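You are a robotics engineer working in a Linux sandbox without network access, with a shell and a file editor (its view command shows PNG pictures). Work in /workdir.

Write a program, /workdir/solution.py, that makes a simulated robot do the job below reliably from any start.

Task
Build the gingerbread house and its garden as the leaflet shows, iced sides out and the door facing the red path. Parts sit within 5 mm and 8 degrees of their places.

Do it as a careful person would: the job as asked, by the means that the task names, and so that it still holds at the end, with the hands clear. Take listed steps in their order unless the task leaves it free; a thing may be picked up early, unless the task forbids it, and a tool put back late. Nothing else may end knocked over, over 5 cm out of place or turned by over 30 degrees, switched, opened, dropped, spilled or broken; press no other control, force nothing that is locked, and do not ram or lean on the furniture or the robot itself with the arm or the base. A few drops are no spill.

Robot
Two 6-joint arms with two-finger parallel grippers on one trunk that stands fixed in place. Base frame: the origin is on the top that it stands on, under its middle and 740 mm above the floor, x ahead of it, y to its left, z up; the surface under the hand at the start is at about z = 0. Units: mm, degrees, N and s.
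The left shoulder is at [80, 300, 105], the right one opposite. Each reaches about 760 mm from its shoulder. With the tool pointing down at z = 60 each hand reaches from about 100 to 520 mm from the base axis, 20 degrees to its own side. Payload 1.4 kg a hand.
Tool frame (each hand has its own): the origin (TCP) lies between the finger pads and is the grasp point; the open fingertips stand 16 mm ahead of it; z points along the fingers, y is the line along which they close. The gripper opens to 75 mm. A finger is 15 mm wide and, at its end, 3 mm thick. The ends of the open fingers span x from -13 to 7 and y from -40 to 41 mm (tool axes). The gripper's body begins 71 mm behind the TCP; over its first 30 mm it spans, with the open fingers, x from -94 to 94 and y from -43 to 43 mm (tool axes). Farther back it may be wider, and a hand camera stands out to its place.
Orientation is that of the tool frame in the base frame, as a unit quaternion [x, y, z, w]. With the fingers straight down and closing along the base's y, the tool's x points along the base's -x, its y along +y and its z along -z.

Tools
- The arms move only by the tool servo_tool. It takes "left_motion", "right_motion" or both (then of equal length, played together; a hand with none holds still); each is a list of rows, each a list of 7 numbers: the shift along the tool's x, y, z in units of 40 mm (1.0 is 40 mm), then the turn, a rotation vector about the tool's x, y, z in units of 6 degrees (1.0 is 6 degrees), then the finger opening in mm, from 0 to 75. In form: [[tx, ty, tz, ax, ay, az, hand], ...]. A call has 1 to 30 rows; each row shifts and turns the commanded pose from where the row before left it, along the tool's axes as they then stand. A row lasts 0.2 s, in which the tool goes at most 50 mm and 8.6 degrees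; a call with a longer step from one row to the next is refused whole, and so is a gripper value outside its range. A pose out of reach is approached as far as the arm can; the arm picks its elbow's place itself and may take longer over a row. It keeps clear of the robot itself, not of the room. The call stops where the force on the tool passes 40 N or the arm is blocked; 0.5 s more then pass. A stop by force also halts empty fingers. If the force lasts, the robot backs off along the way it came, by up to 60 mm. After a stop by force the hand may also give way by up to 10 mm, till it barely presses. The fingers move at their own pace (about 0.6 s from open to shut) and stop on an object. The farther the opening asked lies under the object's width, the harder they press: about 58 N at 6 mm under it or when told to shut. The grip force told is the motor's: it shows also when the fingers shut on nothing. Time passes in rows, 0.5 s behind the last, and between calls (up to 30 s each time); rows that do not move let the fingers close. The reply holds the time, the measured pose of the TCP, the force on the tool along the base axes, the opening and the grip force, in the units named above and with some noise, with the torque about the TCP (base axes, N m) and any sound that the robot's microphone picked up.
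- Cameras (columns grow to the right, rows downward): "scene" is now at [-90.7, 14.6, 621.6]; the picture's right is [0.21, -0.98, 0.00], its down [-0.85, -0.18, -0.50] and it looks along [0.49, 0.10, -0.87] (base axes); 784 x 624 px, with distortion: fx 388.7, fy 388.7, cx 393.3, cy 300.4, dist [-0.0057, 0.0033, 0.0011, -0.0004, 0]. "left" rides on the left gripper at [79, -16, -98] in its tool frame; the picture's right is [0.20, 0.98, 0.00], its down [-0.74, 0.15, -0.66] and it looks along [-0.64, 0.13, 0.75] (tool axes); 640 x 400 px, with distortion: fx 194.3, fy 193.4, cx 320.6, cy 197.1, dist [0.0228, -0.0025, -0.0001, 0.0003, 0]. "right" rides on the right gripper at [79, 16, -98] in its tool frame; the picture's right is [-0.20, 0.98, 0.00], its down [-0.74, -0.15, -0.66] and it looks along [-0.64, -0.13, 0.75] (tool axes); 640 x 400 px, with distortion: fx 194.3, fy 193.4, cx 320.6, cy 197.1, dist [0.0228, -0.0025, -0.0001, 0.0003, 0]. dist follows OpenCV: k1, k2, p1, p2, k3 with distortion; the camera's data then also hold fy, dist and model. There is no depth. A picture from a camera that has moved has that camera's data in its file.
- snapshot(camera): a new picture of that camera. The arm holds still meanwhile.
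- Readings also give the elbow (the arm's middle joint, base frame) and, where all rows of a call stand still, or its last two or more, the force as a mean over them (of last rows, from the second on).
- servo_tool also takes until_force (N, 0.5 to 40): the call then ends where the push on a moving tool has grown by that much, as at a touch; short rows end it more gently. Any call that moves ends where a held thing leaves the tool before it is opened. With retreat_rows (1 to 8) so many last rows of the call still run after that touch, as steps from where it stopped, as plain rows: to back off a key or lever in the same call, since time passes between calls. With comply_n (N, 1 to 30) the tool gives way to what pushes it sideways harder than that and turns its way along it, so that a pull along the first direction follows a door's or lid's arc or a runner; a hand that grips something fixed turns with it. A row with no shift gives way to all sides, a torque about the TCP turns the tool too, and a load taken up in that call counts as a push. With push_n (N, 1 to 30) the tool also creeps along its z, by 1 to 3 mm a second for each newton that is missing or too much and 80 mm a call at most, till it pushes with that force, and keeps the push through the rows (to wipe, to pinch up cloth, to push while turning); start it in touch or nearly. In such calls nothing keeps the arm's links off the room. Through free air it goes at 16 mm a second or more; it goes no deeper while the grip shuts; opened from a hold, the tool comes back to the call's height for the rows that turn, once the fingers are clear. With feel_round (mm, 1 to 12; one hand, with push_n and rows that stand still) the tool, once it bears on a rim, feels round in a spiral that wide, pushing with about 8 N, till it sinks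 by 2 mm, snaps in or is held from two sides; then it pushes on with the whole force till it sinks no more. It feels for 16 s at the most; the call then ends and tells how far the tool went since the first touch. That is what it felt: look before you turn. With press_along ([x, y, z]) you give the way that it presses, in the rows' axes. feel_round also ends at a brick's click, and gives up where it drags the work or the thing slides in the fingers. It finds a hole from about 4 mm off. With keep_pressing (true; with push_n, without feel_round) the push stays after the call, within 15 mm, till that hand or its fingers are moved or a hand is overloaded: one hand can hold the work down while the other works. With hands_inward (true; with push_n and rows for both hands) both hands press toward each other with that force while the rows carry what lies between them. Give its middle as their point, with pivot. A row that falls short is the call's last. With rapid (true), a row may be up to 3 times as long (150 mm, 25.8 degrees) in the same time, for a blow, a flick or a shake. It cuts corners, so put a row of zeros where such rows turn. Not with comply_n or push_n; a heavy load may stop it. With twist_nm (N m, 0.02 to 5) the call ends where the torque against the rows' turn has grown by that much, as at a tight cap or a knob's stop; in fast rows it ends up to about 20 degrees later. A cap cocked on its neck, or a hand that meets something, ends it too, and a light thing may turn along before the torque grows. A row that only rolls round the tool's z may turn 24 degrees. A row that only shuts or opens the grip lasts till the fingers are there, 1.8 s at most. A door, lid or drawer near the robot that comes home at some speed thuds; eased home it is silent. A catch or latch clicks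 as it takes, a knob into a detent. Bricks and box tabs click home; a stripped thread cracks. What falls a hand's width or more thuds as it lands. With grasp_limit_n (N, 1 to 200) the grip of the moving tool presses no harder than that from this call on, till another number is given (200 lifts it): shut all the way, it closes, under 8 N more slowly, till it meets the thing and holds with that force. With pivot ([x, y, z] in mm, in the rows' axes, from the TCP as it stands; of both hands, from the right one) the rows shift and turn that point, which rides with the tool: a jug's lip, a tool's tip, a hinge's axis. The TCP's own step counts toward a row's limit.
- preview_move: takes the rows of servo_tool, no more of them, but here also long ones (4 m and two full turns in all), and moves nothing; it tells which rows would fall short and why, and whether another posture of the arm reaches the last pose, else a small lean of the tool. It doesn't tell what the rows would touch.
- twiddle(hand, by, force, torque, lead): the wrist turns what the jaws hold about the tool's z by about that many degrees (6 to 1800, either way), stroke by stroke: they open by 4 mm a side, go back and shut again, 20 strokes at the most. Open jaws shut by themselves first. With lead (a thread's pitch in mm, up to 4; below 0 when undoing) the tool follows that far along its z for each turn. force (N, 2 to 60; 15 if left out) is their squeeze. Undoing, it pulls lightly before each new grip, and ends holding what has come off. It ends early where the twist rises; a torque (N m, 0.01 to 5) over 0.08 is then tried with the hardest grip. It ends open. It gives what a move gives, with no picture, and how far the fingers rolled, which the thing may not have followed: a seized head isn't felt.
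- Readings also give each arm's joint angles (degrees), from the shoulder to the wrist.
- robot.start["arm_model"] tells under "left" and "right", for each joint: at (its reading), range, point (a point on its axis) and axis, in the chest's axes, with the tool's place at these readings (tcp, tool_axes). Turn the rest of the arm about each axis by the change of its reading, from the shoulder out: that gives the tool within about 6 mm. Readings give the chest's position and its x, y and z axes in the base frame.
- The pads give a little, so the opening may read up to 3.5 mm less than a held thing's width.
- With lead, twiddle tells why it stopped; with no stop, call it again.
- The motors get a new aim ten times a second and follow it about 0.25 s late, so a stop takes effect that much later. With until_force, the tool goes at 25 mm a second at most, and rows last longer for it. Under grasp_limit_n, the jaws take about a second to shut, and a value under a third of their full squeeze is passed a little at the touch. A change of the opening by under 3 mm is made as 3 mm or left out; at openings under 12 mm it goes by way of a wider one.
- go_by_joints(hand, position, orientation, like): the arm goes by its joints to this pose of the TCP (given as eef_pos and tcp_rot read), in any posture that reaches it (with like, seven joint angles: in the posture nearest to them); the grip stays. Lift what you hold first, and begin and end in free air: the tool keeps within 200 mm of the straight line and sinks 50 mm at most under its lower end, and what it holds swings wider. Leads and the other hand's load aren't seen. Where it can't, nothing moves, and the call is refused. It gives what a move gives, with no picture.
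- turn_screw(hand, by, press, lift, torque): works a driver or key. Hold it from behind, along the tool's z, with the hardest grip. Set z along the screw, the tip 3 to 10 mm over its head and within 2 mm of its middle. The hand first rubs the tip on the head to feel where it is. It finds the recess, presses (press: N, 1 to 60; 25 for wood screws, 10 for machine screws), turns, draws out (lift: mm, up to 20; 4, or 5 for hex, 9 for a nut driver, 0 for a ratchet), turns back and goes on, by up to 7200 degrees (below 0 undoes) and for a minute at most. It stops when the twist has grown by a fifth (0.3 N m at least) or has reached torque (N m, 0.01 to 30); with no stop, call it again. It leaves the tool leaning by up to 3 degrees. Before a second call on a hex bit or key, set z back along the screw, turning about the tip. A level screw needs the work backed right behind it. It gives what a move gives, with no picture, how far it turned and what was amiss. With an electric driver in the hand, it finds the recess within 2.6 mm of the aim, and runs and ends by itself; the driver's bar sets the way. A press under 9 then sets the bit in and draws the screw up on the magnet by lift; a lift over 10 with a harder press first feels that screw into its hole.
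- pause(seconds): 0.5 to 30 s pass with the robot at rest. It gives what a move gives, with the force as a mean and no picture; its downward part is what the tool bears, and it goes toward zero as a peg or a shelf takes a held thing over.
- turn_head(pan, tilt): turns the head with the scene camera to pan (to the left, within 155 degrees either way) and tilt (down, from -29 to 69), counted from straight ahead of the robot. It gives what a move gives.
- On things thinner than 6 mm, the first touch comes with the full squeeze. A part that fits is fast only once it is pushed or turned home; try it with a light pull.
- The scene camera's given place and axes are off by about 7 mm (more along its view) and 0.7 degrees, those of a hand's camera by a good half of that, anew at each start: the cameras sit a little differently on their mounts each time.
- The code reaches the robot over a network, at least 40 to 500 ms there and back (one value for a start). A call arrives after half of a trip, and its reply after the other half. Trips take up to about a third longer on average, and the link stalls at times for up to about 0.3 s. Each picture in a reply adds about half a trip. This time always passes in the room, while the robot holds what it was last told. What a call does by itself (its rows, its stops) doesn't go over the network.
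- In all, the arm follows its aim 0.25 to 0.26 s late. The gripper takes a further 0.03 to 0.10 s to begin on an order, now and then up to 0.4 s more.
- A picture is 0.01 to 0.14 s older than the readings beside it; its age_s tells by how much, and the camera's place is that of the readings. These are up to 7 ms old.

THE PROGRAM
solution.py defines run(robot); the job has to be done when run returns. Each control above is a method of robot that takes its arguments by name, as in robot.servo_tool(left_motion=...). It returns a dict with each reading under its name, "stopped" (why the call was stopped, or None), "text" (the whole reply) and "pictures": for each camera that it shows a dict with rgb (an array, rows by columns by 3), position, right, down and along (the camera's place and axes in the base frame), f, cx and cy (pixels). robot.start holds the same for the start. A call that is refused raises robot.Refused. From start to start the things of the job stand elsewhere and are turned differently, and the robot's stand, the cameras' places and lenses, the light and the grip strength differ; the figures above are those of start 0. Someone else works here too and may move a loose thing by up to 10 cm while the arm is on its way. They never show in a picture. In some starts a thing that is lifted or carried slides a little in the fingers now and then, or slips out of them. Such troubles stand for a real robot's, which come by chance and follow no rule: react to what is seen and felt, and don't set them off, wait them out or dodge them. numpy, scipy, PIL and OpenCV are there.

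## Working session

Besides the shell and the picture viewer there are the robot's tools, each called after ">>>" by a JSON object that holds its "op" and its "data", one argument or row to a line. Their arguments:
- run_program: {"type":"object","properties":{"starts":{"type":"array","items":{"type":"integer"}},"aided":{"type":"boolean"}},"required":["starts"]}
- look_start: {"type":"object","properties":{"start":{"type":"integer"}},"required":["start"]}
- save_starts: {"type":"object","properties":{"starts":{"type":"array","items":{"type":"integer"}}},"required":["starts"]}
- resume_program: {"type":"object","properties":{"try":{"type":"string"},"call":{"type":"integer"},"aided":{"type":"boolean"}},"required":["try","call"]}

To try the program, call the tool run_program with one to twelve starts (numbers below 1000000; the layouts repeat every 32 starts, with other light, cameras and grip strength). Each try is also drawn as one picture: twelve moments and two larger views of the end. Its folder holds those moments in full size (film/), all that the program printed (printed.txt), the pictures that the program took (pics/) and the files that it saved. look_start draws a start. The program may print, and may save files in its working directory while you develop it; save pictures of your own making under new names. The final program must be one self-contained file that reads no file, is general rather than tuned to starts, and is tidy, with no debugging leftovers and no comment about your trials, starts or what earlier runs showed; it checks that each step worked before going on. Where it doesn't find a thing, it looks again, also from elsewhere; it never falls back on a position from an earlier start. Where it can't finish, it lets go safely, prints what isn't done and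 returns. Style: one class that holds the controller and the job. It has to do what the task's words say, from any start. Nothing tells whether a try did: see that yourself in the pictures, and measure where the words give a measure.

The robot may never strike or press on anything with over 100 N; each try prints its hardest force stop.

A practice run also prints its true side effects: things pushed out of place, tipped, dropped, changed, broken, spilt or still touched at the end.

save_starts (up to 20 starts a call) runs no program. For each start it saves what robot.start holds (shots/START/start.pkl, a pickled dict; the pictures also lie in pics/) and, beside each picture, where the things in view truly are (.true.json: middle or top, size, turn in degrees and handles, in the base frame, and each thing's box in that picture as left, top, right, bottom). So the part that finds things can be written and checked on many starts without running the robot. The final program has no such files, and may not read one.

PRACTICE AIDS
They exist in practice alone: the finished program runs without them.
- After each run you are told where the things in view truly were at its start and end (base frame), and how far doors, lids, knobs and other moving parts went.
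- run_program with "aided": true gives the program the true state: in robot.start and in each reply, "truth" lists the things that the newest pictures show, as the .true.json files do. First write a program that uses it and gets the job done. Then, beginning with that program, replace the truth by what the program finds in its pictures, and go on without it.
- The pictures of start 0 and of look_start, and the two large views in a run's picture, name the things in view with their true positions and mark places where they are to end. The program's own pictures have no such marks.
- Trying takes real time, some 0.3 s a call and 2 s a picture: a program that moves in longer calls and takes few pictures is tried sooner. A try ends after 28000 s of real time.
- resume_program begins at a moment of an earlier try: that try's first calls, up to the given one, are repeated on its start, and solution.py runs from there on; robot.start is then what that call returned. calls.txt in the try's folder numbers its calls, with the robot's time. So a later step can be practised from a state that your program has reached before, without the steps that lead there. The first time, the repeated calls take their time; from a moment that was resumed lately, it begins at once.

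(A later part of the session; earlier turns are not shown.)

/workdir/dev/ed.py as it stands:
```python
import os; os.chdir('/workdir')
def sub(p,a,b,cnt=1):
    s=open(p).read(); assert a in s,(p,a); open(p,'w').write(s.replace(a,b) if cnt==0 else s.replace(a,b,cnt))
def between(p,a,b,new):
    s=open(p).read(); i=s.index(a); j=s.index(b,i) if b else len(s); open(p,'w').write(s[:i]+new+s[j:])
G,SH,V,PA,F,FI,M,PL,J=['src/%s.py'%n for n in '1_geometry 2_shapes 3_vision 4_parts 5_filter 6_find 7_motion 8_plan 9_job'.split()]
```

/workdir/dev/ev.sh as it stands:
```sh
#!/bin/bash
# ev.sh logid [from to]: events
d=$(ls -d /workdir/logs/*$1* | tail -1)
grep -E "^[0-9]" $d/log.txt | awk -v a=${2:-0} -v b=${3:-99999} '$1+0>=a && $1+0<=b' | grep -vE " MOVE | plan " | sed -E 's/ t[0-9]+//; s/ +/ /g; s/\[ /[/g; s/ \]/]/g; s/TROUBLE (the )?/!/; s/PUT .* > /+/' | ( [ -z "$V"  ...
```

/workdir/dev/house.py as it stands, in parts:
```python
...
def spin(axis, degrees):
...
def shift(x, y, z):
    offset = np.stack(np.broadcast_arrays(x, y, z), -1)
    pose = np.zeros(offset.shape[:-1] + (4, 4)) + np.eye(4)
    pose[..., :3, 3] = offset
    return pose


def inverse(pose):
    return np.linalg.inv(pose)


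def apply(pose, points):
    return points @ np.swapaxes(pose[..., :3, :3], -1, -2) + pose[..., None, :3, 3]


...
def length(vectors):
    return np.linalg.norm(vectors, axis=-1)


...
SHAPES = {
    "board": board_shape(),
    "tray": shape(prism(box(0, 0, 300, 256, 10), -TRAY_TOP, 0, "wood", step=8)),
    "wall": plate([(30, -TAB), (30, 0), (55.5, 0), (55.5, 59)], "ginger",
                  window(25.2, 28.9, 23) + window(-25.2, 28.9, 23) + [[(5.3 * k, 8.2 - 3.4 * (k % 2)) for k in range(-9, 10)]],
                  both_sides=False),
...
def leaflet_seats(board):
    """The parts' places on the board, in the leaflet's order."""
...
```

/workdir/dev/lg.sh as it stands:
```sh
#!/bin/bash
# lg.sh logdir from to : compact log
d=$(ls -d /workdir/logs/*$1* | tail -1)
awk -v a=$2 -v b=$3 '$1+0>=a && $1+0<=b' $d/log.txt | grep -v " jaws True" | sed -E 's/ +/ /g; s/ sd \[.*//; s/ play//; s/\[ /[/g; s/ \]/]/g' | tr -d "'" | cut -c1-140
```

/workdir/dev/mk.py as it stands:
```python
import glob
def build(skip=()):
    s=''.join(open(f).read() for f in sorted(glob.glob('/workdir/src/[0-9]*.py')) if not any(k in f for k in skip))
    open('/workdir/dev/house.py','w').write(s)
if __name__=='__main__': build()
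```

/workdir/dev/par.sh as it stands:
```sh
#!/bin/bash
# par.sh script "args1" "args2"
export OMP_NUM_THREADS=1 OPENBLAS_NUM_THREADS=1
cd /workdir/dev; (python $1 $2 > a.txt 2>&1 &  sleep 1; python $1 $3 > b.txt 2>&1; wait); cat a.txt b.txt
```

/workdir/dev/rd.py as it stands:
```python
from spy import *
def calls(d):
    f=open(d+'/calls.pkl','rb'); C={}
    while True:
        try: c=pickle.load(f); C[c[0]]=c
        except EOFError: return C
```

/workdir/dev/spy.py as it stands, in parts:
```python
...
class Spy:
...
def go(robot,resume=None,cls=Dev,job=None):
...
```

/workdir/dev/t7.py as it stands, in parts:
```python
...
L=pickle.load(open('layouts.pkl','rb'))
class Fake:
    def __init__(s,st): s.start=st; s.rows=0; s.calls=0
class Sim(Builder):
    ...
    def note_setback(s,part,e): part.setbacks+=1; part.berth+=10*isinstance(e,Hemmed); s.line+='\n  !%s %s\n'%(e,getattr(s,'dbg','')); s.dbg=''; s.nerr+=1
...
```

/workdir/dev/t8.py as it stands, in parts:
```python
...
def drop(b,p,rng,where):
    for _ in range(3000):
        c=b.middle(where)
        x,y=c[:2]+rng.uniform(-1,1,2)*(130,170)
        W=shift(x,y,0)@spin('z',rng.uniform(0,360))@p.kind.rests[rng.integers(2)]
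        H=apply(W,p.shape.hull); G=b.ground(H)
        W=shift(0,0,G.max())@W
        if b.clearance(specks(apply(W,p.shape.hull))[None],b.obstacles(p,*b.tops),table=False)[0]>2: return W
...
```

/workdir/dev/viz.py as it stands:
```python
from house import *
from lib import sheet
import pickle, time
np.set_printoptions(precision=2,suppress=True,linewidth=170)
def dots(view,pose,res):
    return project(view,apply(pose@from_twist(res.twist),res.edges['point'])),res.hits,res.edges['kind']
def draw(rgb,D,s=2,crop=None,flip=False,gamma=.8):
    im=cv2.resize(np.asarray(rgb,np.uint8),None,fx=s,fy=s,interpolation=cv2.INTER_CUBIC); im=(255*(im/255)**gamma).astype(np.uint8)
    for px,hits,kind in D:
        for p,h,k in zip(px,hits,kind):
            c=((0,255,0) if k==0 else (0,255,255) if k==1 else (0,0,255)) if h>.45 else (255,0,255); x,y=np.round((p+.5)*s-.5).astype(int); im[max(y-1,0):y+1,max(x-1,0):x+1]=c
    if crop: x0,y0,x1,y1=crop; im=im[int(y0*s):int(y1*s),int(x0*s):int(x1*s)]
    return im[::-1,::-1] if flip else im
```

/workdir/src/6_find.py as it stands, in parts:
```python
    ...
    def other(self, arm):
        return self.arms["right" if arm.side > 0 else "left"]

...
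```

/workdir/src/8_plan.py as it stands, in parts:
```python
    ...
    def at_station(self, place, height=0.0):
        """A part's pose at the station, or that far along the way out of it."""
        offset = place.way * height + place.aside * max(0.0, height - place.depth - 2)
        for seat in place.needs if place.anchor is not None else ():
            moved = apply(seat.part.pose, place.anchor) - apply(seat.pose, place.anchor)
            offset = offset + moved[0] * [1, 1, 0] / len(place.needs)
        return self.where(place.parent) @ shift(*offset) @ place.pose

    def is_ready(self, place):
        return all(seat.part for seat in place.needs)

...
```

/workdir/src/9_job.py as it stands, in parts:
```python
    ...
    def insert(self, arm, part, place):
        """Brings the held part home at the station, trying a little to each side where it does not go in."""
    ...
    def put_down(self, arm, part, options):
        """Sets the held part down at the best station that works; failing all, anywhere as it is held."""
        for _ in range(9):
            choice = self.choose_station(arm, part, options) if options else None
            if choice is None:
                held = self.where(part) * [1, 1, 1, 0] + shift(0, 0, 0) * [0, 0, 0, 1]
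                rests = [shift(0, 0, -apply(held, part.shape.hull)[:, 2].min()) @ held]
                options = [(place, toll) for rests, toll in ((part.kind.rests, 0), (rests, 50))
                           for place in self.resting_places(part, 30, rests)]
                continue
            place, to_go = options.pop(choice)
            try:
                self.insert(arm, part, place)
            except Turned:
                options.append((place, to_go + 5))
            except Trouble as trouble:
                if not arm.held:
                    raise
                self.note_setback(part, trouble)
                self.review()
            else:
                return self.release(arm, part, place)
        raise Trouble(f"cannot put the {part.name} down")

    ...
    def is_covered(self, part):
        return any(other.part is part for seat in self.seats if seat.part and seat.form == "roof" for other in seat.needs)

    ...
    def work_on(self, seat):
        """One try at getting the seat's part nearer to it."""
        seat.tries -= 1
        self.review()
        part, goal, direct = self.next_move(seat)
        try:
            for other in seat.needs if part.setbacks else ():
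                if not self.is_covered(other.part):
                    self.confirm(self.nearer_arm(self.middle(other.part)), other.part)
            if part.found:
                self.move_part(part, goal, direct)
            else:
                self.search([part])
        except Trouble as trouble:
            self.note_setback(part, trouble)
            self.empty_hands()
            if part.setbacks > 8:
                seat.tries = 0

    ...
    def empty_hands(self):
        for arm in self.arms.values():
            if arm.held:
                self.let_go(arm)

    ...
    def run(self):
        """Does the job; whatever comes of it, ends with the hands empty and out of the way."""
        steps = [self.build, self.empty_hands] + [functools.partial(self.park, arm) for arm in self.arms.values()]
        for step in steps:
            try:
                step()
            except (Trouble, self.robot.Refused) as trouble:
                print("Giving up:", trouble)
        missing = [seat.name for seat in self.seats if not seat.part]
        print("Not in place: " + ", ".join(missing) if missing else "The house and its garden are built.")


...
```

```bash
cd /workdir; rm -rf logs/* runs/0*; cat > /tmp/e.py <<'EOF'
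import sys; sys.path.insert(0,'/workdir/dev')
from ed import *
sub(J,"""                if not self.is_covered(other.part):
                    self.confirm""","""                if other.part and not self.is_covered(other.part):
                    self.confirm""")
sub(PL,"""        for seat in place.needs if place.anchor is not None else ():
            moved""","""        for seat in place.needs if place.anchor is not None and self.is_ready(place) else ():
            moved""")
sub(J,"""        except Trouble as trouble:
            self.note_setback(part, trouble)
            self.empty_hands()""","""        except (Trouble, self.robot.Refused) as trouble:
            self.note_setback(part, trouble)
            self.empty_hands()""")
sub(J,"""            except (Trouble, self.robot.Refused) as trouble:
                print("Giving up:", trouble)""","""            except Exception as trouble:
                print("Giving up:", trouble)""")
EOF
python /tmp/e.py; cd dev; python mk.py; ls ../shots/2 ../shots/2/pics; cat ../shots/2/pics/*scene*.true.json | head -c 2500; Q=1 ./par.sh t7.py "0" "4"
```

```text
../shots/2:
pics
start.pkl

../shots/2/pics:
000_left.json
000_left.png
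000_left.true.json
000_right.json
000_right.png
000_right.true.json
000_scene.json
000_scene.png
000_scene.true.json
{"time_s": 0.0, "things": [{"name": "snow board", "centre": [327.0, -120.0, 9.0], "size": [276.0, 212.0, 18.0], "yaw": -92.0, "tilt": 0, "foot_top_z": [0.0, 18.0], "box": [355, 269, 490, 359]}, {"name": "front gable", "centre": [426.0, 266.0, 68.0], "size": [110.0, 10.0, 126.0], "yaw": -2.0, "tilt": 0, "foot_top_z": [5.0, 131.0], "box": [223, 248, 250, 309]}, {"name": "side wall", "centre": [421.0, 140.0, 40.0], "size": [111.0, 7.0, 70.0], "yaw": -2.0, "tilt": 0, "foot_top_z": [5.0, 75.0], "box": [291, 251, 304, 305]}, {"name": "roof panel", "centre": [161.0, 89.0, 25.0], "size": [94.0, 158.0, 25.0], "yaw": 31.0, "tilt": 9, "foot_top_z": [0.0, 50.0], "box": [273, 349, 370, 439]}, {"name": "lower tree half", "centre": [457.0, -339.0, 39.0], "size": [56.0, 7.0, 70.0], "yaw": 0.0, "tilt": 0, "foot_top_z": [5.0, 74.0], "box": [493, 238, 506, 266]}, {"name": "upper tree half", "centre": [457.0, -467.0, 45.0], "size": [56.0, 7.0, 82.0], "yaw": 0.0, "tilt": 0, "foot_top_z": [4.0, 86.0], "box": [541, 233, 559, 262]}, {"name": "garden fence", "centre": [381.0, -339.0, 27.0], "size": [48.0, 7.0, 46.0], "yaw": 0.0, "tilt": 0, "foot_top_z": [5.0, 50.0], "box": [503, 266, 515, 290]}, {"name": "back gable", "centre": [424.0, 204.0, 68.0], "size": [110.0, 7.0, 126.0], "yaw": -2.0, "tilt": 0, "foot_top_z": [5.0, 131.0], "box": [255, 247, 277, 307]}, {"name": "side wall", "centre": [419.0, 76.0, 40.0], "size": [111.0, 7.0, 70.0], "yaw": -2.0, "tilt": 0, "foot_top_z": [5.0, 75.0], "box": [322, 249, 331, 304]}, {"name": "roof panel", "centre": [234.0, 312.0, 28.0], "size": [94.0, 158.0, 25.0], "yaw": 178.0, "tilt": 11, "foot_top_z": [0.0, 55.0], "box": [168, 339, 251, 395]},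 {"name": "lower tree half", "centre": [457.0, -403.0, 39.0], "size": [56.0, 7.0, 70.0], "yaw": 0.0, "tilt": 0, "foot_top_z": [5.0, 74.0], "box": [517, 235, 532, 264]}, {"name": "upper tree half", "centre": [457.0, -531.0, 45.0], "size": [56.0, 7.0, 82.0], "yaw": 0.0, "tilt": 0, "foot_top_z": [4.0, 86.0], "box": [566, 230, 585, 260]}, {"name": "garden fence", "centre": [381.0, -403.0, 27.0], "size": [48.0, 7.0, 46.0], "yaw": 0.0, "tilt": 0, "foot_top_z": [5.0, 50.0], "box": [528, 263, 542, 286]}, {"name": "gingerbread man", "centre": [381.0, -467.0, 37.0], "size": [40.0, 7.0, 65.0], "yaw": 0.0, "tilt": 0, "foot_top_z": [5.0, 70.0], "box": [555, 260, 570, 281]}, {"name": "candy stick", "centre": [235.0, -435.0, 26.0], "size": [150.0, 12.0, 12.0], "yaw": -90.0, "tilt": 0, "foot_top_z": [20.0, 32.0], "box": 0 roof:L25~T wall:l20~back ga orangel:r27~T uppertr:r26~right u  [] 26s
4 wall:l19~front g backgab:l24~front g orangel:r29  [] 26s
```

```bash
cd /workdir; cat > dev/fin.py <<'EOF'
# fin.py logid... : last true poses (aided runs) against the seats, in the true board's frame
from rd import *
import glob
NAMES={'wall':'side wall','roof':'roof panel','lower tree':'lower tree half','upper tree':'upper tree half','fence':'garden fence','man':'gingerbread man'}
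def expected():
    out=[]
    for s in leaflet_seats(None):
        sh=SHAPES[s.form]; c=apply(s.pose,(sh.low+sh.high)/2)[0]+[0,0,18]; out.append((s.name,NAMES.get(s.form,s.form),c,s))
    return out
def judge(things,board):
    B=shift(*board['centre'][:2],0)@spin('z',board['yaw']+90); res=[]
    for name,form,c,seat in expected():
        cand=[t for t in things if t['name']==form]
        if not cand: res.append((name,None)); continue
        P=apply(inverse(B),np.array([t['centre'] for t in cand],float))+[.9,0,0]
        near=np.flatnonzero(length(P-c)<25); k=near[-1] if len(near) else np.argmin(length(P-c)); t=cand[k]
        res.append((name,P[k]-c,t))
    return res
def show(res,board):
    line=[]
    for r in res:
        if r[1] is None: line.append(r[0]+':?'); continue
        n,d,t=r; tilt=t['tilt']; tilt=abs(tilt-45) if 'roof' in n else tilt
        yaw=(t['yaw']-board['yaw']+45)%90-45 if not any(k in n for k in('lolli','gumdrop')) else 0
        if length(d)>2.6 or tilt>3 or abs(yaw)>3: line.append('%s%s %s t%d y%d'%('**' if length(d)>5 or tilt>8 or abs(yaw)>8 else '',n,np.round(d).astype(int),tilt,yaw))
    return '; '.join(line)
if __name__=='__main__':
  for k in sys.argv[1:]:
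    d=sorted(glob.glob('/workdir/logs/*%s*'%k))[-1]; C=calls(d)
    last=max([int(l.split()[0]) for l in open(d+'/log.txt') if ' PUT ' in l or 'TROUBLE' in l] or [0])
    def tr(c):
        t=c[3].get('truth') or []; return t['things'] if isinstance(t,dict) else t
    things=[t for n in sorted(C) if n>last-12 for t in tr(C[n])]
    board=[t for t in things if t['name']=='snow board'][-1]
    print(k,len(C),show(judge(things,board),board))
EOF
cat > dev/trk.py <<'EOF'
# trk.py logid name lo hi : true track of the things whose name holds that text
from rd import *
import glob
d=sorted(glob.glob('/workdir/logs/*%s*'%sys.argv[1]))[-1]; C=calls(d); lo,hi=map(int,sys.argv[3:5]); prev=None
for n in sorted(C):
    t=C[n][3].get('truth') or []; t=t['things'] if isinstance(t,dict) else t
    now=[(x['name'][:12],*map(int,x['centre']),'y%d'%x['yaw'],'t%d'%x['tilt']) for x in t if sys.argv[2] in x['name']]
    if lo<=n<=hi and now and now!=prev: print(n,C[n][2].get('camera',''),*now); prev=now
EOF
sed -i 's/^class Fake:/class Fake:\n    Refused=KeyError/' dev/t7.py
cat > solution.py <<'EOF'
import sys; sys.path.insert(0,'/workdir/dev')
from spy import *
def run(robot):
    Spy.limit=1700; go(robot)
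EOF
mkdir -p /workdir/backup; cp dev/house.py backup/house_ctx14.py
```

```text
(no output)
```

>>> {"op": "run_program", "data": {
  "starts": [192,194,198,200,201,202,203,204,205,206],
  "aided": true
}}

```text
start 192: the program ran to its end; ended at 2129 s after 1063 calls; force stops 0; side effects: none; picture: runs/029_start192/film.png
truly, at the start (base frame, mm): snow board middle [360.0, 160.0, 9.0], turned -88.0 degrees; front gable middle [387.0, 574.0, 68.0], turned 3.0 degrees; side wall middle [394.0, 448.0, 40.0], turned 3.0 degrees; roof panel middle [220.0, 268.0, 26.0], turned -75.0 degrees; lower tree half middle [457.0, -39.0, 39.0], turned 0.0 degrees; upper tree half middle [457.0, -167.0, 45.0], turned 0.0 degrees; garden fence middle [381.0, -39.0, 27.0], turned 0.0 degrees; back gable middle [391.0, 512.0, 68.0], turned 3.0 degrees; side wall middle [398.0, 384.0, 40.0], turned 3.0 degrees; roof panel middle [261.0, 616.0, 26.0], turned -175.0 degrees; lower tree half middle [457.0, -103.0, 39.0], turned 0.0 degrees; upper tree half middle [457.0, -231.0, 45.0], turned 0.0 degrees; garden fence middle [381.0, -103.0, 27.0], turned 0.0 degrees; gingerbread man middle [381.0, -167.0, 37.0], turned 0.0 degrees; candy stick middle [235.0, -135.0, 26.0], turned -90.0 degrees; red lollipop middle [171.0, -137.0, 8.0], turned 142.0 degrees
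truly, at the end (base frame, mm): snow board middle [360.0, 160.0, 9.0], turned -88.0 degrees; front gable middle [328.0, 160.0, 70.0], turned -89.0 degrees; roof panel middle [389.0, 119.0, 108.0], turned 92.0 degrees; lower tree half middle [305.0, 264.0, 41.0], turned -88.0 degrees; upper tree half middle [306.0, 263.0, 59.0], turned 2.0 degrees; garden fence middle [269.0, 210.0, 29.0], turned -88.0 degrees; back gable middle [448.0, 164.0, 70.0], turned 92.0 degrees; roof panel middle [389.0, 205.0, 108.0], turned 92.0 degrees; lower tree half middle [312.0, 53.0, 41.0], turned 92.0 degrees; upper tree half middle [312.0, 54.0, 59.0], turned 2.0 degrees; garden fence middle [272.0, 106.0, 29.0], turned 92.0 degrees; gingerbread man middle [270.0, 156.0, 39.0], turned 92.0 degrees; candy stick middle [392.0, 162.0, 140.0], turned 2.0 degrees; red lollipop middle [377.0, 269.0, 40.0], turned 114.0 degrees; orange lollipop middle [432.0, 270.0, 40.0], turned 46.0 degrees; yellow gumdrop middle [367.0, 49.0, 21.0], turned 23.0 degrees
LOG /workdir/logs/31143122_10389
The house and its garden are built.
EMPTY [] real 2539

start 194: the program ran to its end; ended at 1706 s after 910 calls; force stops 0; side effects: none; picture: runs/029_start194/film.png
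truly, at the start (base frame, mm): snow board middle [327.0, -120.0, 9.0], turned -92.0 degrees; front gable middle [426.0, 266.0, 68.0], turned -2.0 degrees; side wall middle [421.0, 140.0, 40.0], turned -2.0 degrees; roof panel middle [161.0, 89.0, 25.0], turned 31.0 degrees; lower tree half middle [457.0, -339.0, 39.0], turned 0.0 degrees; upper tree half middle [457.0, -467.0, 45.0], turned 0.0 degrees; garden fence middle [381.0, -339.0, 27.0], turned 0.0 degrees; back gable middle [424.0, 204.0, 68.0], turned -2.0 degrees; side wall middle [419.0, 76.0, 40.0], turned -2.0 degrees; roof panel middle [234.0, 312.0, 28.0], turned 178.0 degrees; lower tree half middle [457.0, -403.0, 39.0], turned 0.0 degrees; upper tree half middle [457.0, -531.0, 45.0], turned 0.0 degrees; garden fence middle [381.0, -403.0, 27.0], turned 0.0 degrees; gingerbread man middle [381.0, -467.0, 37.0], turned 0.0 degrees; candy stick middle [235.0, -435.0, 26.0], turned -90.0 degrees; red lollipop middle [490.0, -634.0, 8.0], turned 140.0 degrees
truly, at the end (base frame, mm): snow board middle [327.0, -120.0, 9.0], turned -92.0 degrees; front gable middle [295.0, -118.0, 70.0], turned -92.0 degrees; roof panel middle [353.0, -163.0, 108.0], turned -92.0 degrees; lower tree half middle [279.0, -11.0, 41.0], turned 89.0 degrees; upper tree half middle [280.0, -10.0, 59.0], turned -2.0 degrees; garden fence middle [239.0, -64.0, 29.0], turned 88.0 degrees; back gable middle [415.0, -122.0, 70.0], turned 88.0 degrees; roof panel middle [356.0, -77.0, 108.0], turned 88.0 degrees; lower tree half middle [272.0, -224.0, 41.0], turned 88.0 degrees; upper tree half middle [271.0, -223.0, 59.0], turned -1.0 degrees; garden fence middle [236.0, -169.0, 29.0], turned 88.0 degrees; gingerbread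 man middle [238.0, -116.0, 39.0], turned 88.0 degrees; candy stick middle [354.0, -120.0, 140.0], turned -2.0 degrees; red lollipop middle [351.0, -13.0, 40.0], turned 107.0 degrees; orange lollipop middle [406.0, -14.0, 40.0], turned 52.0 degrees; yellow gumdrop middle [326.0, -230.0, 21.0], turned -22.0 degrees
LOG /workdir/logs/31143055_10336
The house and its garden are built.
EMPTY [] real 2033

start 198: the program ran to its end; ended at 2288 s after 1113 calls; force stops 0; side effects: none; picture: runs/029_start198/film.png
truly, at the start (base frame, mm): snow board middle [317.0, 120.0, 9.0], turned -81.0 degrees; front gable middle [406.0, 518.0, 68.0], turned 0.0 degrees; side wall middle [406.0, 391.0, 40.0], turned 0.0 degrees; roof panel middle [181.0, 416.0, 29.0], turned 100.0 degrees; lower tree half middle [457.0, -89.0, 39.0], turned 0.0 degrees; upper tree half middle [457.0, -217.0, 45.0], turned 0.0 degrees; garden fence middle [381.0, -89.0, 27.0], turned 0.0 degrees; back gable middle [406.0, 455.0, 68.0], turned 0.0 degrees; side wall middle [407.0, 327.0, 40.0], turned 0.0 degrees; roof panel middle [257.0, 163.0, 31.0], turned -128.0 degrees; lower tree half middle [457.0, -153.0, 39.0], turned 0.0 degrees; upper tree half middle [457.0, -281.0, 45.0], turned 0.0 degrees; garden fence middle [381.0, -153.0, 27.0], turned 0.0 degrees; gingerbread man middle [381.0, -217.0, 37.0], turned 0.0 degrees; candy stick middle [235.0, -185.0, 26.0], turned -90.0 degrees; red lollipop middle [393.0, -367.0, 8.0], turned 118.0 degrees
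truly, at the end (base frame, mm): snow board middle [317.0, 120.0, 9.0], turned -81.0 degrees; front gable middle [285.0, 116.0, 70.0], turned -81.0 degrees; roof panel middle [340.0, 168.0, 108.0], turned 99.0 degrees; lower tree half middle [250.0, 218.0, 41.0], turned -81.0 degrees; upper tree half middle [251.0, 219.0, 59.0], turned 9.0 degrees; garden fence middle [221.0, 159.0, 29.0], turned -81.0 degrees; back gable middle [404.0, 135.0, 70.0], turned 99.0 degrees; roof panel middle [352.0, 83.0, 108.0], turned 99.0 degrees; lower tree half middle [282.0, 9.0, 41.0], turned 99.0 degrees; upper tree half middle [282.0, 10.0, 59.0], turned 9.0 degrees; garden fence middle [235.0, 55.0, 29.0], turned 99.0 degrees; gingerbread man middle [229.0, 106.0, 39.0], turned 99.0 degrees; candy stick middle [347.0, 126.0, 140.0], turned 9.0 degrees; red lollipop middle [320.0, 231.0, 40.0], turned 122.0 degrees; orange lollipop middle [375.0, 239.0, 40.0], turned 58.0 degrees; yellow gumdrop middle [337.0, 12.0, 21.0], turned 63.0 degrees
LOG /workdir/logs/31143121_10381
The house and its garden are built.
EMPTY [] real 2707

start 200: the program ran to its end; ended at 1852 s after 993 calls; force stops 0; side effects: none; picture: runs/029_start200/film.png
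truly, at the start (base frame, mm): snow board middle [337.0, 169.0, 9.0], turned -90.0 degrees; front gable middle [425.0, 561.0, 68.0], turned -5.0 degrees; side wall middle [414.0, 434.0, 40.0], turned -5.0 degrees; roof panel middle [330.0, 227.0, 31.0], turned -163.0 degrees; lower tree half middle [457.0, -39.0, 39.0], turned 0.0 degrees; upper tree half middle [457.0, -167.0, 45.0], turned 0.0 degrees; garden fence middle [381.0, -39.0, 27.0], turned 0.0 degrees; back gable middle [419.0, 498.0, 68.0], turned -5.0 degrees; side wall middle [408.0, 371.0, 40.0], turned -5.0 degrees; roof panel middle [167.0, 522.0, 25.0], turned -163.0 degrees; lower tree half middle [457.0, -103.0, 39.0], turned 0.0 degrees; upper tree half middle [457.0, -231.0, 45.0], turned 0.0 degrees; garden fence middle [381.0, -103.0, 27.0], turned 0.0 degrees; gingerbread man middle [381.0, -167.0, 37.0], turned 0.0 degrees; candy stick middle [235.0, -135.0, 26.0], turned -90.0 degrees; red lollipop middle [327.0, -276.0, 16.0], turned 37.0 degrees
truly, at the end (base frame, mm): snow board middle [337.0, 169.0, 9.0], turned -90.0 degrees; front gable middle [303.0, 169.0, 70.0], turned -90.0 degrees; roof panel middle [363.0, 126.0, 108.0], turned 90.0 degrees; lower tree half middle [286.0, 276.0, 41.0], turned -90.0 degrees; upper tree half middle [287.0, 276.0, 59.0], turned 0.0 degrees; garden fence middle [247.0, 223.0, 29.0], turned -90.0 degrees; back gable middle [424.0, 169.0, 70.0], turned 90.0 degrees; roof panel middle [364.0, 212.0, 108.0], turned 90.0 degrees; lower tree half middle [284.0, 64.0, 41.0], turned 90.0 degrees; upper tree half middle [284.0, 65.0, 59.0], turned 0.0 degrees; garden fence middle [247.0, 117.0, 29.0], turned 90.0 degrees; gingerbread man middle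 [246.0, 170.0, 39.0], turned 90.0 degrees; candy stick middle [364.0, 169.0, 140.0], turned 0.0 degrees; red lollipop middle [358.0, 277.0, 40.0], turned 80.0 degrees; orange lollipop middle [413.0, 277.0, 40.0], turned 7.0 degrees; yellow gumdrop middle [339.0, 59.0, 21.0], turned -94.0 degrees
LOG /workdir/logs/31143111_10364
The house and its garden are built.
EMPTY [] real 2179

start 201: the program ran to its end; ended at 2077 s after 928 calls; force stops 0; side effects: none; picture: runs/029_start201/film.png
truly, at the start (base frame, mm): snow board middle [330.0, 153.0, 9.0], turned -88.0 degrees; front gable middle [423.0, 558.0, 68.0], turned 2.0 degrees; side wall middle [427.0, 432.0, 40.0], turned 2.0 degrees; roof panel middle [226.0, 179.0, 31.0], turned 148.0 degrees; lower tree half middle [457.0, -39.0, 39.0], turned 0.0 degrees; upper tree half middle [457.0, -167.0, 45.0], turned 0.0 degrees; garden fence middle [381.0, -39.0, 27.0], turned 0.0 degrees; back gable middle [425.0, 496.0, 68.0], turned 2.0 degrees; side wall middle [429.0, 368.0, 40.0], turned 2.0 degrees; roof panel middle [181.0, 482.0, 27.0], turned -77.0 degrees; lower tree half middle [457.0, -103.0, 39.0], turned 0.0 degrees; upper tree half middle [457.0, -231.0, 45.0], turned 0.0 degrees; garden fence middle [381.0, -103.0, 27.0], turned 0.0 degrees; gingerbread man middle [381.0, -167.0, 37.0], turned 0.0 degrees; candy stick middle [235.0, -135.0, 26.0], turned -90.0 degrees; red lollipop middle [182.0, -147.0, 16.0], turned -136.0 degrees
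truly, at the end (base frame, mm): snow board middle [330.0, 153.0, 9.0], turned -88.0 degrees; front gable middle [297.0, 151.0, 70.0], turned -88.0 degrees; roof panel middle [359.0, 110.0, 108.0], turned 92.0 degrees; lower tree half middle [275.0, 258.0, 41.0], turned -88.0 degrees; upper tree half middle [274.0, 258.0, 59.0], turned 1.0 degrees; garden fence middle [239.0, 203.0, 29.0], turned -88.0 degrees; back gable middle [418.0, 155.0, 70.0], turned 92.0 degrees; side wall middle [360.0, 102.0, 42.0], turned 1.0 degrees; roof panel middle [357.0, 196.0, 108.0], turned -88.0 degrees; lower tree half middle [281.0, 44.0, 41.0], turned 92.0 degrees; upper tree half middle [283.0, 44.0, 59.0], turned 2.0 degrees; garden fence middle [242.0, 99.0, 29.0], turned 92.0 degrees; gingerbread man middle [241.0, 151.0, 39.0], turned 92.0 degrees; candy stick middle [357.0, 153.0, 140.0], turned 2.0 degrees; red lollipop middle [347.0, 261.0, 40.0], turned 37.0 degrees; orange lollipop middle [402.0, 262.0, 40.0], turned 1.0 degrees
LOG /workdir/logs/31143110_10356
The house and its garden are built.
EMPTY [] real 2316

start 202: the program ran to its end; ended at 2123 s after 1012 calls; force stops 0; side effects: none; picture: runs/029_start202/film.png
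truly, at the start (base frame, mm): snow board middle [339.0, 171.0, 9.0], turned -103.0 degrees; front gable middle [401.0, 570.0, 68.0], turned -2.0 degrees; side wall middle [397.0, 443.0, 40.0], turned -2.0 degrees; roof panel middle [231.0, 152.0, 31.0], turned -153.0 degrees; lower tree half middle [457.0, -39.0, 39.0], turned 0.0 degrees; upper tree half middle [457.0, -167.0, 45.0], turned 0.0 degrees; garden fence middle [381.0, -39.0, 27.0], turned 0.0 degrees; back gable middle [399.0, 507.0, 68.0], turned -2.0 degrees; side wall middle [394.0, 379.0, 40.0], turned -2.0 degrees; roof panel middle [206.0, 601.0, 29.0], turned -154.0 degrees; lower tree half middle [457.0, -103.0, 39.0], turned 0.0 degrees; upper tree half middle [457.0, -231.0, 45.0], turned 0.0 degrees; garden fence middle [381.0, -103.0, 27.0], turned 0.0 degrees; gingerbread man middle [381.0, -167.0, 37.0], turned 0.0 degrees; candy stick middle [235.0, -135.0, 26.0], turned -90.0 degrees; red lollipop middle [577.0, -153.0, 8.0], turned 81.0 degrees
truly, at the end (base frame, mm): snow board middle [339.0, 171.0, 9.0], turned -103.0 degrees; front gable middle [308.0, 179.0, 70.0], turned -103.0 degrees; roof panel middle [357.0, 123.0, 108.0], turned 77.0 degrees; lower tree half middle [314.0, 286.0, 41.0], turned -103.0 degrees; upper tree half middle [314.0, 286.0, 59.0], turned -13.0 degrees; garden fence middle [264.0, 243.0, 29.0], turned -103.0 degrees; back gable middle [425.0, 151.0, 70.0], turned 77.0 degrees; roof panel middle [377.0, 207.0, 108.0], turned -103.0 degrees; lower tree half middle [264.0, 81.0, 41.0], turned 77.0 degrees; upper tree half middle [263.0, 82.0, 59.0], turned -13.0 degrees; garden fence middle [239.0, 140.0, 29.0], turned 77.0 degrees; gingerbread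 man middle [252.0, 191.0, 39.0], turned 77.0 degrees; candy stick middle [368.0, 165.0, 140.0], turned -13.0 degrees; red lollipop middle [384.0, 272.0, 40.0], turned 15.0 degrees; orange lollipop middle [438.0, 259.0, 40.0], turned 55.0 degrees; yellow gumdrop middle [317.0, 64.0, 21.0], turned 132.0 degrees
LOG /workdir/logs/31143054_10320
The house and its garden are built.
EMPTY [] real 2446

start 203: the program ran to its end; ended at 3088 s after 1550 calls; force stops 0; side effects: none; picture: runs/029_start203/film.png
truly, at the start (base frame, mm): snow board middle [332.0, 150.0, 9.0], turned -90.0 degrees; front gable middle [420.0, 539.0, 68.0], turned 0.0 degrees; side wall middle [419.0, 413.0, 40.0], turned 0.0 degrees; roof panel middle [243.0, 275.0, 31.0], turned 120.0 degrees; lower tree half middle [457.0, -39.0, 39.0], turned 0.0 degrees; upper tree half middle [457.0, -167.0, 45.0], turned 0.0 degrees; garden fence middle [381.0, -39.0, 27.0], turned 0.0 degrees; back gable middle [419.0, 477.0, 68.0], turned 0.0 degrees; side wall middle [419.0, 349.0, 40.0], turned 0.0 degrees; roof panel middle [206.0, 559.0, 29.0], turned 2.0 degrees; lower tree half middle [457.0, -103.0, 39.0], turned 0.0 degrees; upper tree half middle [457.0, -231.0, 45.0], turned 0.0 degrees; garden fence middle [381.0, -103.0, 27.0], turned 0.0 degrees; gingerbread man middle [381.0, -167.0, 37.0], turned 0.0 degrees; candy stick middle [235.0, -135.0, 26.0], turned -90.0 degrees; red lollipop middle [424.0, -266.0, 18.0], turned 29.0 degrees
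truly, at the end (base frame, mm): snow board middle [332.0, 150.0, 9.0], turned -90.0 degrees; front gable middle [299.0, 151.0, 70.0], turned -90.0 degrees; side wall middle [360.0, 202.0, 42.0], turned 179.0 degrees; roof panel middle [358.0, 108.0, 108.0], turned -90.0 degrees; lower tree half middle [281.0, 256.0, 41.0], turned -90.0 degrees; upper tree half middle [281.0, 256.0, 59.0], turned 0.0 degrees; garden fence middle [242.0, 203.0, 29.0], turned -90.0 degrees; back gable middle [419.0, 151.0, 70.0], turned 90.0 degrees; roof panel middle [358.0, 194.0, 108.0], turned -90.0 degrees; lower tree half middle [279.0, 44.0, 41.0], turned 90.0 degrees; upper tree half middle [279.0, 44.0, 59.0], turned 0.0 degrees; garden fence middle [242.0, 99.0, 29.0], turned 89.0 degrees; gingerbread man middle [242.0, 152.0, 39.0], turned 89.0 degrees; candy stick middle [357.0, 151.0, 140.0], turned 0.0 degrees; red lollipop middle [353.0, 258.0, 40.0], turned 43.0 degrees; orange lollipop middle [410.0, 261.0, 40.0], turned -5.0 degrees
LOG /workdir/logs/31143111_10372
The house and its garden are built.
EMPTY [] real 3470

start 204: the program ran to its end; ended at 1356 s after 631 calls; force stops 0; side effects: none; picture: runs/029_start204/film.png
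truly, at the start (base frame, mm): snow board middle [335.0, 164.0, 9.0], turned -82.0 degrees; front gable middle [402.0, 562.0, 68.0], turned -5.0 degrees; side wall middle [390.0, 436.0, 40.0], turned -5.0 degrees; roof panel middle [254.0, 126.0, 31.0], turned 17.0 degrees; lower tree half middle [457.0, -39.0, 39.0], turned 0.0 degrees; upper tree half middle [457.0, -167.0, 45.0], turned 0.0 degrees; garden fence middle [381.0, -39.0, 27.0], turned 0.0 degrees; back gable middle [396.0, 500.0, 68.0], turned -5.0 degrees; side wall middle [384.0, 372.0, 40.0], turned -5.0 degrees; roof panel middle [220.0, 578.0, 29.0], turned 45.0 degrees; lower tree half middle [457.0, -103.0, 39.0], turned 0.0 degrees; upper tree half middle [457.0, -231.0, 45.0], turned 0.0 degrees; garden fence middle [381.0, -103.0, 27.0], turned 0.0 degrees; gingerbread man middle [381.0, -167.0, 37.0], turned 0.0 degrees; candy stick middle [235.0, -135.0, 26.0], turned -90.0 degrees; red lollipop middle [543.0, -119.0, 8.0], turned 6.0 degrees
truly, at the end (base frame, mm): snow board middle [335.0, 164.0, 9.0], turned -82.0 degrees; front gable middle [303.0, 158.0, 70.0], turned -81.0 degrees; side wall middle [355.0, 219.0, 42.0], turned -172.0 degrees; roof panel middle [129.0, 52.0, 13.0], turned 38.0 degrees; lower tree half middle [457.0, -39.0, 39.0], turned 0.0 degrees; upper tree half middle [457.0, -167.0, 45.0], turned 0.0 degrees; garden fence middle [381.0, -39.0, 27.0], turned 0.0 degrees; back gable middle [421.0, 177.0, 70.0], turned 99.0 degrees; side wall middle [370.0, 117.0, 42.0], turned 8.0 degrees; roof panel middle [220.0, 578.0, 29.0], turned 45.0 degrees; lower tree half middle [457.0, -103.0, 39.0], turned 0.0 degrees; upper tree half middle [457.0, -231.0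, 45.0], turned 0.0 degrees; garden fence middle [381.0, -103.0, 27.0], turned 0.0 degrees; gingerbread man middle [381.0, -167.0, 37.0], turned 0.0 degrees; candy stick middle [235.0, -135.0, 26.0], turned -90.0 degrees; red lollipop middle [339.0, 274.0, 40.0], turned 78.0 degrees
LOG /workdir/logs/31143108_10348
Giving up: 
Not in place: yellow gumdrop, left roof panel, right roof panel, candy stick, left lower tree half, right lower tree half, left upper tree half, right upper tree half, left fence, right fence, gingerbread man
EMPTY ['yellow gumdrop', 'left roof panel', 'right roof panel', 'candy stick', 'left lower tree half', 'right lower tree half', 'left upper tree half', 'right upper tree half', 'left fence', 'right fence', 'gingerbread man'] real 1628

start 205: the program ran to its end; ended at 1944 s after 1008 calls; force stops 0; side effects: none; picture: runs/029_start205/film.png
truly, at the start (base frame, mm): snow board middle [348.0, -148.0, 9.0], turned -90.0 degrees; front gable middle [389.0, 260.0, 68.0], turned 6.0 degrees; side wall middle [402.0, 134.0, 40.0], turned 6.0 degrees; roof panel middle [167.0, 9.0, 27.0], turned 135.0 degrees; lower tree half middle [457.0, -339.0, 39.0], turned 0.0 degrees; upper tree half middle [457.0, -467.0, 45.0], turned 0.0 degrees; garden fence middle [381.0, -339.0, 27.0], turned 0.0 degrees; back gable middle [395.0, 197.0, 68.0], turned 6.0 degrees; side wall middle [409.0, 70.0, 40.0], turned 6.0 degrees; roof panel middle [205.0, 306.0, 24.0], turned -29.0 degrees; lower tree half middle [457.0, -403.0, 39.0], turned 0.0 degrees; upper tree half middle [457.0, -531.0, 45.0], turned 0.0 degrees; garden fence middle [381.0, -403.0, 27.0], turned 0.0 degrees; gingerbread man middle [381.0, -467.0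, 37.0], turned 0.0 degrees; candy stick middle [235.0, -435.0, 26.0], turned -90.0 degrees; red lollipop middle [408.0, -642.0, 8.0], turned 38.0 degrees
truly, at the end (base frame, mm): snow board middle [348.0, -148.0, 9.0], turned -90.0 degrees; front gable middle [315.0, -147.0, 70.0], turned -89.0 degrees; side wall middle [375.0, -96.0, 42.0], turned -180.0 degrees; roof panel middle [376.0, -190.0, 108.0], turned 91.0 degrees; lower tree half middle [295.0, -41.0, 41.0], turned 91.0 degrees; upper tree half middle [295.0, -42.0, 59.0], turned 1.0 degrees; garden fence middle [257.0, -97.0, 29.0], turned 91.0 degrees; back gable middle [435.0, -146.0, 70.0], turned 91.0 degrees; roof panel middle [374.0, -104.0, 108.0], turned -89.0 degrees; lower tree half middle [296.0, -255.0, 41.0], turned 90.0 degrees; upper tree half middle [296.0, -255.0, 59.0], turned 0.0 degrees; garden fence middle [258.0, -201.0, 29.0], turned 90.0 degrees; gingerbread man middle [259.0, -149.0, 39.0], turned 91.0 degrees; candy stick middle [375.0, -147.0, 140.0], turned 1.0 degrees; red lollipop middle [367.0, -40.0, 40.0], turned 67.0 degrees; orange lollipop middle [422.0, -39.0, 40.0], turned -8.0 degrees
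LOG /workdir/logs/31143053_10312
The house and its garden are built.
EMPTY [] real 2332

start 206: the program ran to its end; ended at 1851 s after 947 calls; force stops 0; side effects: none; picture: runs/029_start206/film.png
truly, at the start (base frame, mm): snow board middle [335.0, -143.0, 9.0], turned -94.0 degrees; front gable middle [393.0, 283.0, 68.0], turned 3.0 degrees; side wall middle [399.0, 157.0, 40.0], turned 3.0 degrees; roof panel middle [268.0, -132.0, 31.0], turned 75.0 degrees; lower tree half middle [457.0, -339.0, 39.0], turned 0.0 degrees; upper tree half middle [457.0, -467.0, 45.0], turned 0.0 degrees; garden fence middle [381.0, -339.0, 27.0], turned 0.0 degrees; back gable middle [396.0, 221.0, 68.0], turned 3.0 degrees; side wall middle [402.0, 93.0, 40.0], turned 3.0 degrees; roof panel middle [229.0, 180.0, 29.0], turned -37.0 degrees; lower tree half middle [457.0, -403.0, 39.0], turned 0.0 degrees; upper tree half middle [457.0, -531.0, 45.0], turned 0.0 degrees; garden fence middle [381.0, -403.0, 27.0], turned 0.0 degrees; gingerbread man middle [381.0, -467.0, 37.0], turned 0.0 degrees; candy stick middle [235.0, -435.0, 26.0], turned -90.0 degrees; red lollipop middle [534.0, -502.0, 8.0], turned 16.0 degrees
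truly, at the end (base frame, mm): snow board middle [335.0, -143.0, 9.0], turned -94.0 degrees; front gable middle [303.0, -140.0, 70.0], turned -94.0 degrees; side wall middle [366.0, -94.0, 42.0], turned 177.0 degrees; roof panel middle [360.0, -187.0, 108.0], turned 86.0 degrees; lower tree half middle [290.0, -34.0, 41.0], turned 86.0 degrees; upper tree half middle [290.0, -33.0, 59.0], turned -4.0 degrees; garden fence middle [249.0, -86.0, 29.0], turned 87.0 degrees; back gable middle [423.0, -148.0, 70.0], turned 86.0 degrees; roof panel middle [366.0, -101.0, 108.0], turned 86.0 degrees; lower tree half middle [277.0, -245.0, 41.0], turned 86.0 degrees; upper tree half middle [276.0, -244.0, 59.0], turned -3.0 degrees; garden fence middle [243.0, -191.0, 29.0], turned 86.0 degrees; gingerbread man middle [246.0, -137.0, 39.0], turned 84.0 degrees; candy stick middle [363.0, -144.0, 140.0], turned -4.0 degrees; red lollipop middle [363.0, -37.0, 40.0], turned 39.0 degrees; orange lollipop middle [417.0, -41.0, 40.0], turned 96.0 degrees
LOG /workdir/logs/31143055_10328
The house and its garden are built.
EMPTY [] real 2195
```

```bash
cd /workdir/dev
python fin.py 10389 10336 10381 10364 10356 10320 10372 10312 10328; for k in 10389 10336 10381 10364 10356 10320 10372 10348 10312 10328; do echo "== $k"; ./ev.sh $k | tr ';' '\n' | grep -vE '^ ?[0-9]+ \+' | tr '\n' ';'; echo; done
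```

```text
10389 1063 green gumdrop:?; purple gumdrop:?; yellow gumdrop:?; left roof panel [2 2 0] t0 y0; candy stick [ 4  1 -2] t0 y0
10336 910 **left wall [   0 -103    0] t0 y0; green gumdrop:?; purple gumdrop:?; candy stick [-2  1 -2] t4 y0
10381 1113 green gumdrop:?; purple gumdrop:?; yellow gumdrop:?; candy stick [ 2  1 -2] t0 y0; right upper tree half [0 3 0] t0 y0
10364 993 front gable [-3  0  0] t0 y0; green gumdrop:?; purple gumdrop:?; yellow gumdrop:?; right roof panel [-3 -1  0] t0 y0; right upper tree half [-1  2  0] t0 y0
10356 928 green gumdrop:?; purple gumdrop:?; yellow gumdrop:?; candy stick [-2 -1 -2] t6 y0
10320 1012 green gumdrop:?; purple gumdrop:?; right upper tree half [-2  3  0] t1 y0
10372 1550 orange lollipop [ 2  3 -1] t8 y0; green gumdrop:?; purple gumdrop:?; yellow gumdrop:?; left roof panel [-3  2  0] t0 y0; candy stick [-4  1 -2] t0 y0
10312 1008 green gumdrop:?; purple gumdrop:?; yellow gumdrop:?; left roof panel [-3  2  0] t0 y1
10328 947 green gumdrop:?; purple gumdrop:?; yellow gumdrop:?; right fence [ 2 -2 -1] t0 y0
== 10389
; 140 gone roof [272.6 712.5 7.4]; 330 !left arm cannot reach that far; 382 !fingers missed the red lollipop; 514 TURNED; 590 TURNED; 1046 CHECK; 1063 END real 2539 cpu 232;
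== 10336
; 352 TURNED; 897 CHECK; 910 END real 2033 cpu 189;
== 10381
; 463 TURNED; 1096 CHECK; 1113 END real 2707 cpu 221;
== 10364
; 301 TURNED; 497 TURNED; 976 CHECK; 993 END real 2179 cpu 202;
== 10356
; 398 gone green gumdrop [302.7 -164.7 30.5]; 911 CHECK; 928 END real 2316 cpu 192;
== 10320
; 386 HEMMED right 12x3; 388 !right arm would meet the robot; 568 !roof is not where it was seen; 995 CHECK; 1012 END real 2446 cpu 221;
== 10372
; 132 gone purple gumdrop [299.3 -102.6 30.3]; 456 gone green gumdrop [299.6 -166.8 30.5]; 518 TURNED; 745 TURNED; 815 TURNED; 1533 CHECK; 1550 END real 3470 cpu 288;
== 10348
; 353 !left arm fell short; 354 gone yellow gumdrop [309.9 -294.6 14.3]; 363 HEMMED left 9x3; 365 !left arm would meet the robot; 590 !no way to take the yellow gumdrop to its placex9; 631 END real 1628 cpu 305;
== 10312
; 220 !front gable slipped out of the left hand; 437 TURNEDx2; 998 CHECK; 1008 END real 2332 cpu 213;
== 10328
; 359 TURNED; 932 CHECK; 947 END real 2195 cpu 187;
```

```bash
cd /workdir/dev; ./ev.sh 10348; ./lg.sh 10348 560 600 | head -60; python trk.py 10348 gumdrop 0 700 | tail -12
```

```text
; 133 +table; 159 +back gable; 188 +left wall; 216 +right wall; 241 +front gable; 271 +back gable; 300 +front gable; 336 +table; 353 !left arm fell short; 354 gone yellow gumdrop [309.9 -294.6 14.3]; 363 HEMMED left 9x3; 365 !left arm would meet the robot; 397 +table; 444 +orange lollipop; 512 +red lollipop; 551 +green gumdrop; 580 +purple gumdrop; 590 !no way to take the yellow gumdrop to its placex9; 631 END real 1628 cpu 305
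 560 grip pick right 1 at [314.8 -104.9 48.4] lag [-0.9 0.4 1.3] F [0.4 0.7 0.4] w 15.8 f14 
 561 settle glide right 16 at [315.3 -105.4 79.2] lag [-0.8 0.3 0.9] F [0.5 1.5 0.3] w 15.8 f14 
 562 see right purple gumdrop True [n31 q0.91 e15 b-0,-0,-0, n31 q0.92 e16 b-0,-0,-0] d [1.2 -0.1 0.2 -0.5 -0. 0.4]
 565 settle travel right 41 at [406.5 54.3 74.3] lag [-0.4 -0.8 3.8] F [-3. -2.3 -0.1] w 15.8 f15 
 566 see right board True [n173 q0.71 e52 b-0,-0, n172 q0.72 e53 b-1,-0] d [-0.9 1.9 -1. -0.2 -0.3 0.2]
 566 see right purple gumdrop True [n32 q0.93 e17 b-0,-0,-0, n31 q0.94 e17 b-0,-0,-0] d [0. -0.1 0.1 0.1 -0.1 -0.1]
 567 settle glide right 11 at [406.5 56.2 55.6] lag [0.6 -0.1 0.3] F [0.2 0.1 -1.3] w 15.8 f14 
 568 see right board True [n188 q0.68 e53 b-0,-0, n184 q0.71 e55 b0,0] d [0.1 0.4 -0.2 -0.1 -0.3 0.2]
 568 see right purple gumdrop True [n32 q0.83 e13 b-0,-0,-0, n33 q0.86 e15 b-0,-0,-0] d [-0. 0.1 -0.2 0.2 0.1 0.1]
 569 settle glide right 9 at [405.4 56.3 55.9] lag [-0.8 0.2 0.4] F [2.9 2.5 0.4] w 15.8 f14 
 570 see right board True [n187 q0.71 e57 b-0,-0, n186 q0.71 e58 b-0,0] d [-0.2 0.5 0.1 -0.1 -0.1 0.1]
 570 see right purple gumdrop True [n32 q0.84 e14 b-0,-0,-0, n34 q0.85 e15 b-0,-0,-0] d [0. -0. -0.1 0.1 0.1 0.1]
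 571 settle glide right 9 at [406.6 56.9 54.7] lag [0.4 0.8 -1.] F [-1.4 -1.5 -0.2] w 15.8 f14 
 572 see right board True [n191 q0.67 e49 b-1,0, n192 q0.67 e52 b-1,-0] d [0.4 -0.9 -0.2 -0.1 0.1 -0.1]
 572 see right purple gumdrop True [n32 q0.84 e14 b-0,-0,-0, n31 q0.82 e13 b-1,-0,-0] d [-0. -0. -0. 0.1 0.1 0.2]
 573 settle glide right 9 at [405.8 55.3 53.6] lag [-0.3 -0.8 -2.] F [0.2 -0.9 -0.6] w 15.8 f14 
 574 settle glide right 15 at [405.6 56.1 43.3] lag [-0.4 -0.2 0.6] F [-2.4 -3.1 -1.7] w 15.8 f14 
 574 height [3.6] of 11 [-0.5 0.1 3.6 0. -0.1 0.1]
 575 settle glide right 10 at [406.4 56.5 40.5] lag [0.2 0.4 1.8] F [-4.8 -3.8 -1.8] w 15.8 f14 
 576 see right board True [n180 q0.71 e54 b-0,0, n178 q0.71 e53 b-0,0] d [0.9 0.6 1.5 0.2 -0.3 0.1]
 576 see right purple gumdrop True [n25 q0.86 e11 b-1,0,-1, n27 q0.89 e13 b-1,-1,-0] d [0. -0.1 -0.1 0.3 -0. 0.3]
 576 height [0.1] of 11 [-0.9 -1.1 0.1 0.2 0.2 0.3]
 576 height [0.1] of 11 [-0.9 -1.1 0.1 0.2 0.2 0.3]
 576 release purple gumdrop purple gumdrop err [-0.9 -1.1 0.1 0.2 0.2 0.3]
 577 grip release right 1 at [405.8 55.8 39.4] lag [0.4 0.3 2.] F [-2.9 -3.4 -0.8] w 21.6 f0 
 578 grip release right 1 at [405.8 55.9 39.4] lag [0.4 0.4 2.] F [-3.1 -2.5 -1.] w 32.8 f0 
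 579 settle glide right 12 at [405.5 55.8 63.7] lag [0. -0.2 -1.1] F [-3.3 -2.8 -1.5] w 32.8 f0 
 580 see right board True [n165 q0.71 e51 b-1,0, n165 q0.72 e53 b-0,0] d [0.1 0.9 0.7 0. -0.3 0.1]
 580 see right purple gumdrop True [n32 q0.82 e10 b2,1, n29 q0.81 e10 b1,1] d [-0.9 2. -0.5 -3.1 2.4 0.3]
580 t1119 PUT purple gumdrop > purple gumdrop [-0.8 1.9 -0.4 -3.1 2.4 0.2]
581 t1119 MOVE yellow gumdrop [301.9 -391.5 13.2]
 583 travel reaches right 21 at [327.1 -309.3 77.9] lag [0.9 4.1 -1.6] F [4.3 3.4 1.5] w 32.8 f0 
 584 found yellow gumdrop right [305.2 -395.8 15.6]
 586 travel reaches right 9 at [308.7 -345.9 118.5] lag [2.1 0.3 0.4] F [2.8 2.5 3.5] w 32.8 f0 
 587 see right yellow gumdrop True [n68 q0.71 e18 b-0,-0, n70 q0.73 e19 b-0,-0] d [2. -0.1 1.6 -0.3 -0.4 -0.4]
 589 travel reaches right 14 at [233.6 -381.4 124.8] lag [0.7 2.1 -5.1] F [-1. -0.2 -3.8] w 32.8 f0 
 590 see right yellow gumdrop True [n63 q0.75 e19 b0,-0, n61 q0.77 e20 b0,-0] d [0.3 0.8 0.9 -0.2 0. -0.]
590 t1134 TROUBLE no way to take the yellow gumdrop to its place
591 t1134 MOVE yellow gumdrop [307.9 -400. 9.7]
 594 travel reaches right 31 at [306.7 -344.8 95.4] lag [1.5 1.6 2.2] F [0.2 -0.4 2.4] w 32.8 f0 
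 595 see right yellow gumdrop True [n55 q0.76 e17 b1,-1, n53 q0.86 e21 b0,0] d [-0.2 1.6 0.3 -0.3 -0.3 -1.2]
595 t1163 TROUBLE no way to take the yellow gumdrop to its place
596 t1163 MOVE yellow gumdrop [308.6 -400.3 9.5]
 598 travel reaches right 6 at [314.3 -343. 77.8] lag [-0.9 0. -1.3] F [-4.5 0.4 -2.5] w 32.8 f0 
 599 see right yellow gumdrop True [n55 q0.81 e20 b1,-1, n54 q0.85 e22 b1,-0] d [0.1 0.1 0.2 0.3 -0.5 1.]
599 t1186 TROUBLE no way to take the yellow gumdrop to its place
600 t1186 MOVE yellow gumdrop [308.7 -400.4 9.4]
134 scene ('yellow gumdr', 307, -295, 9, 'y-22', 't90') ('purple gumdr', 305, -103, 31, 'y0', 't0')
147 left ('yellow gumdr', 307, -295, 9, 'y-22', 't90')
```

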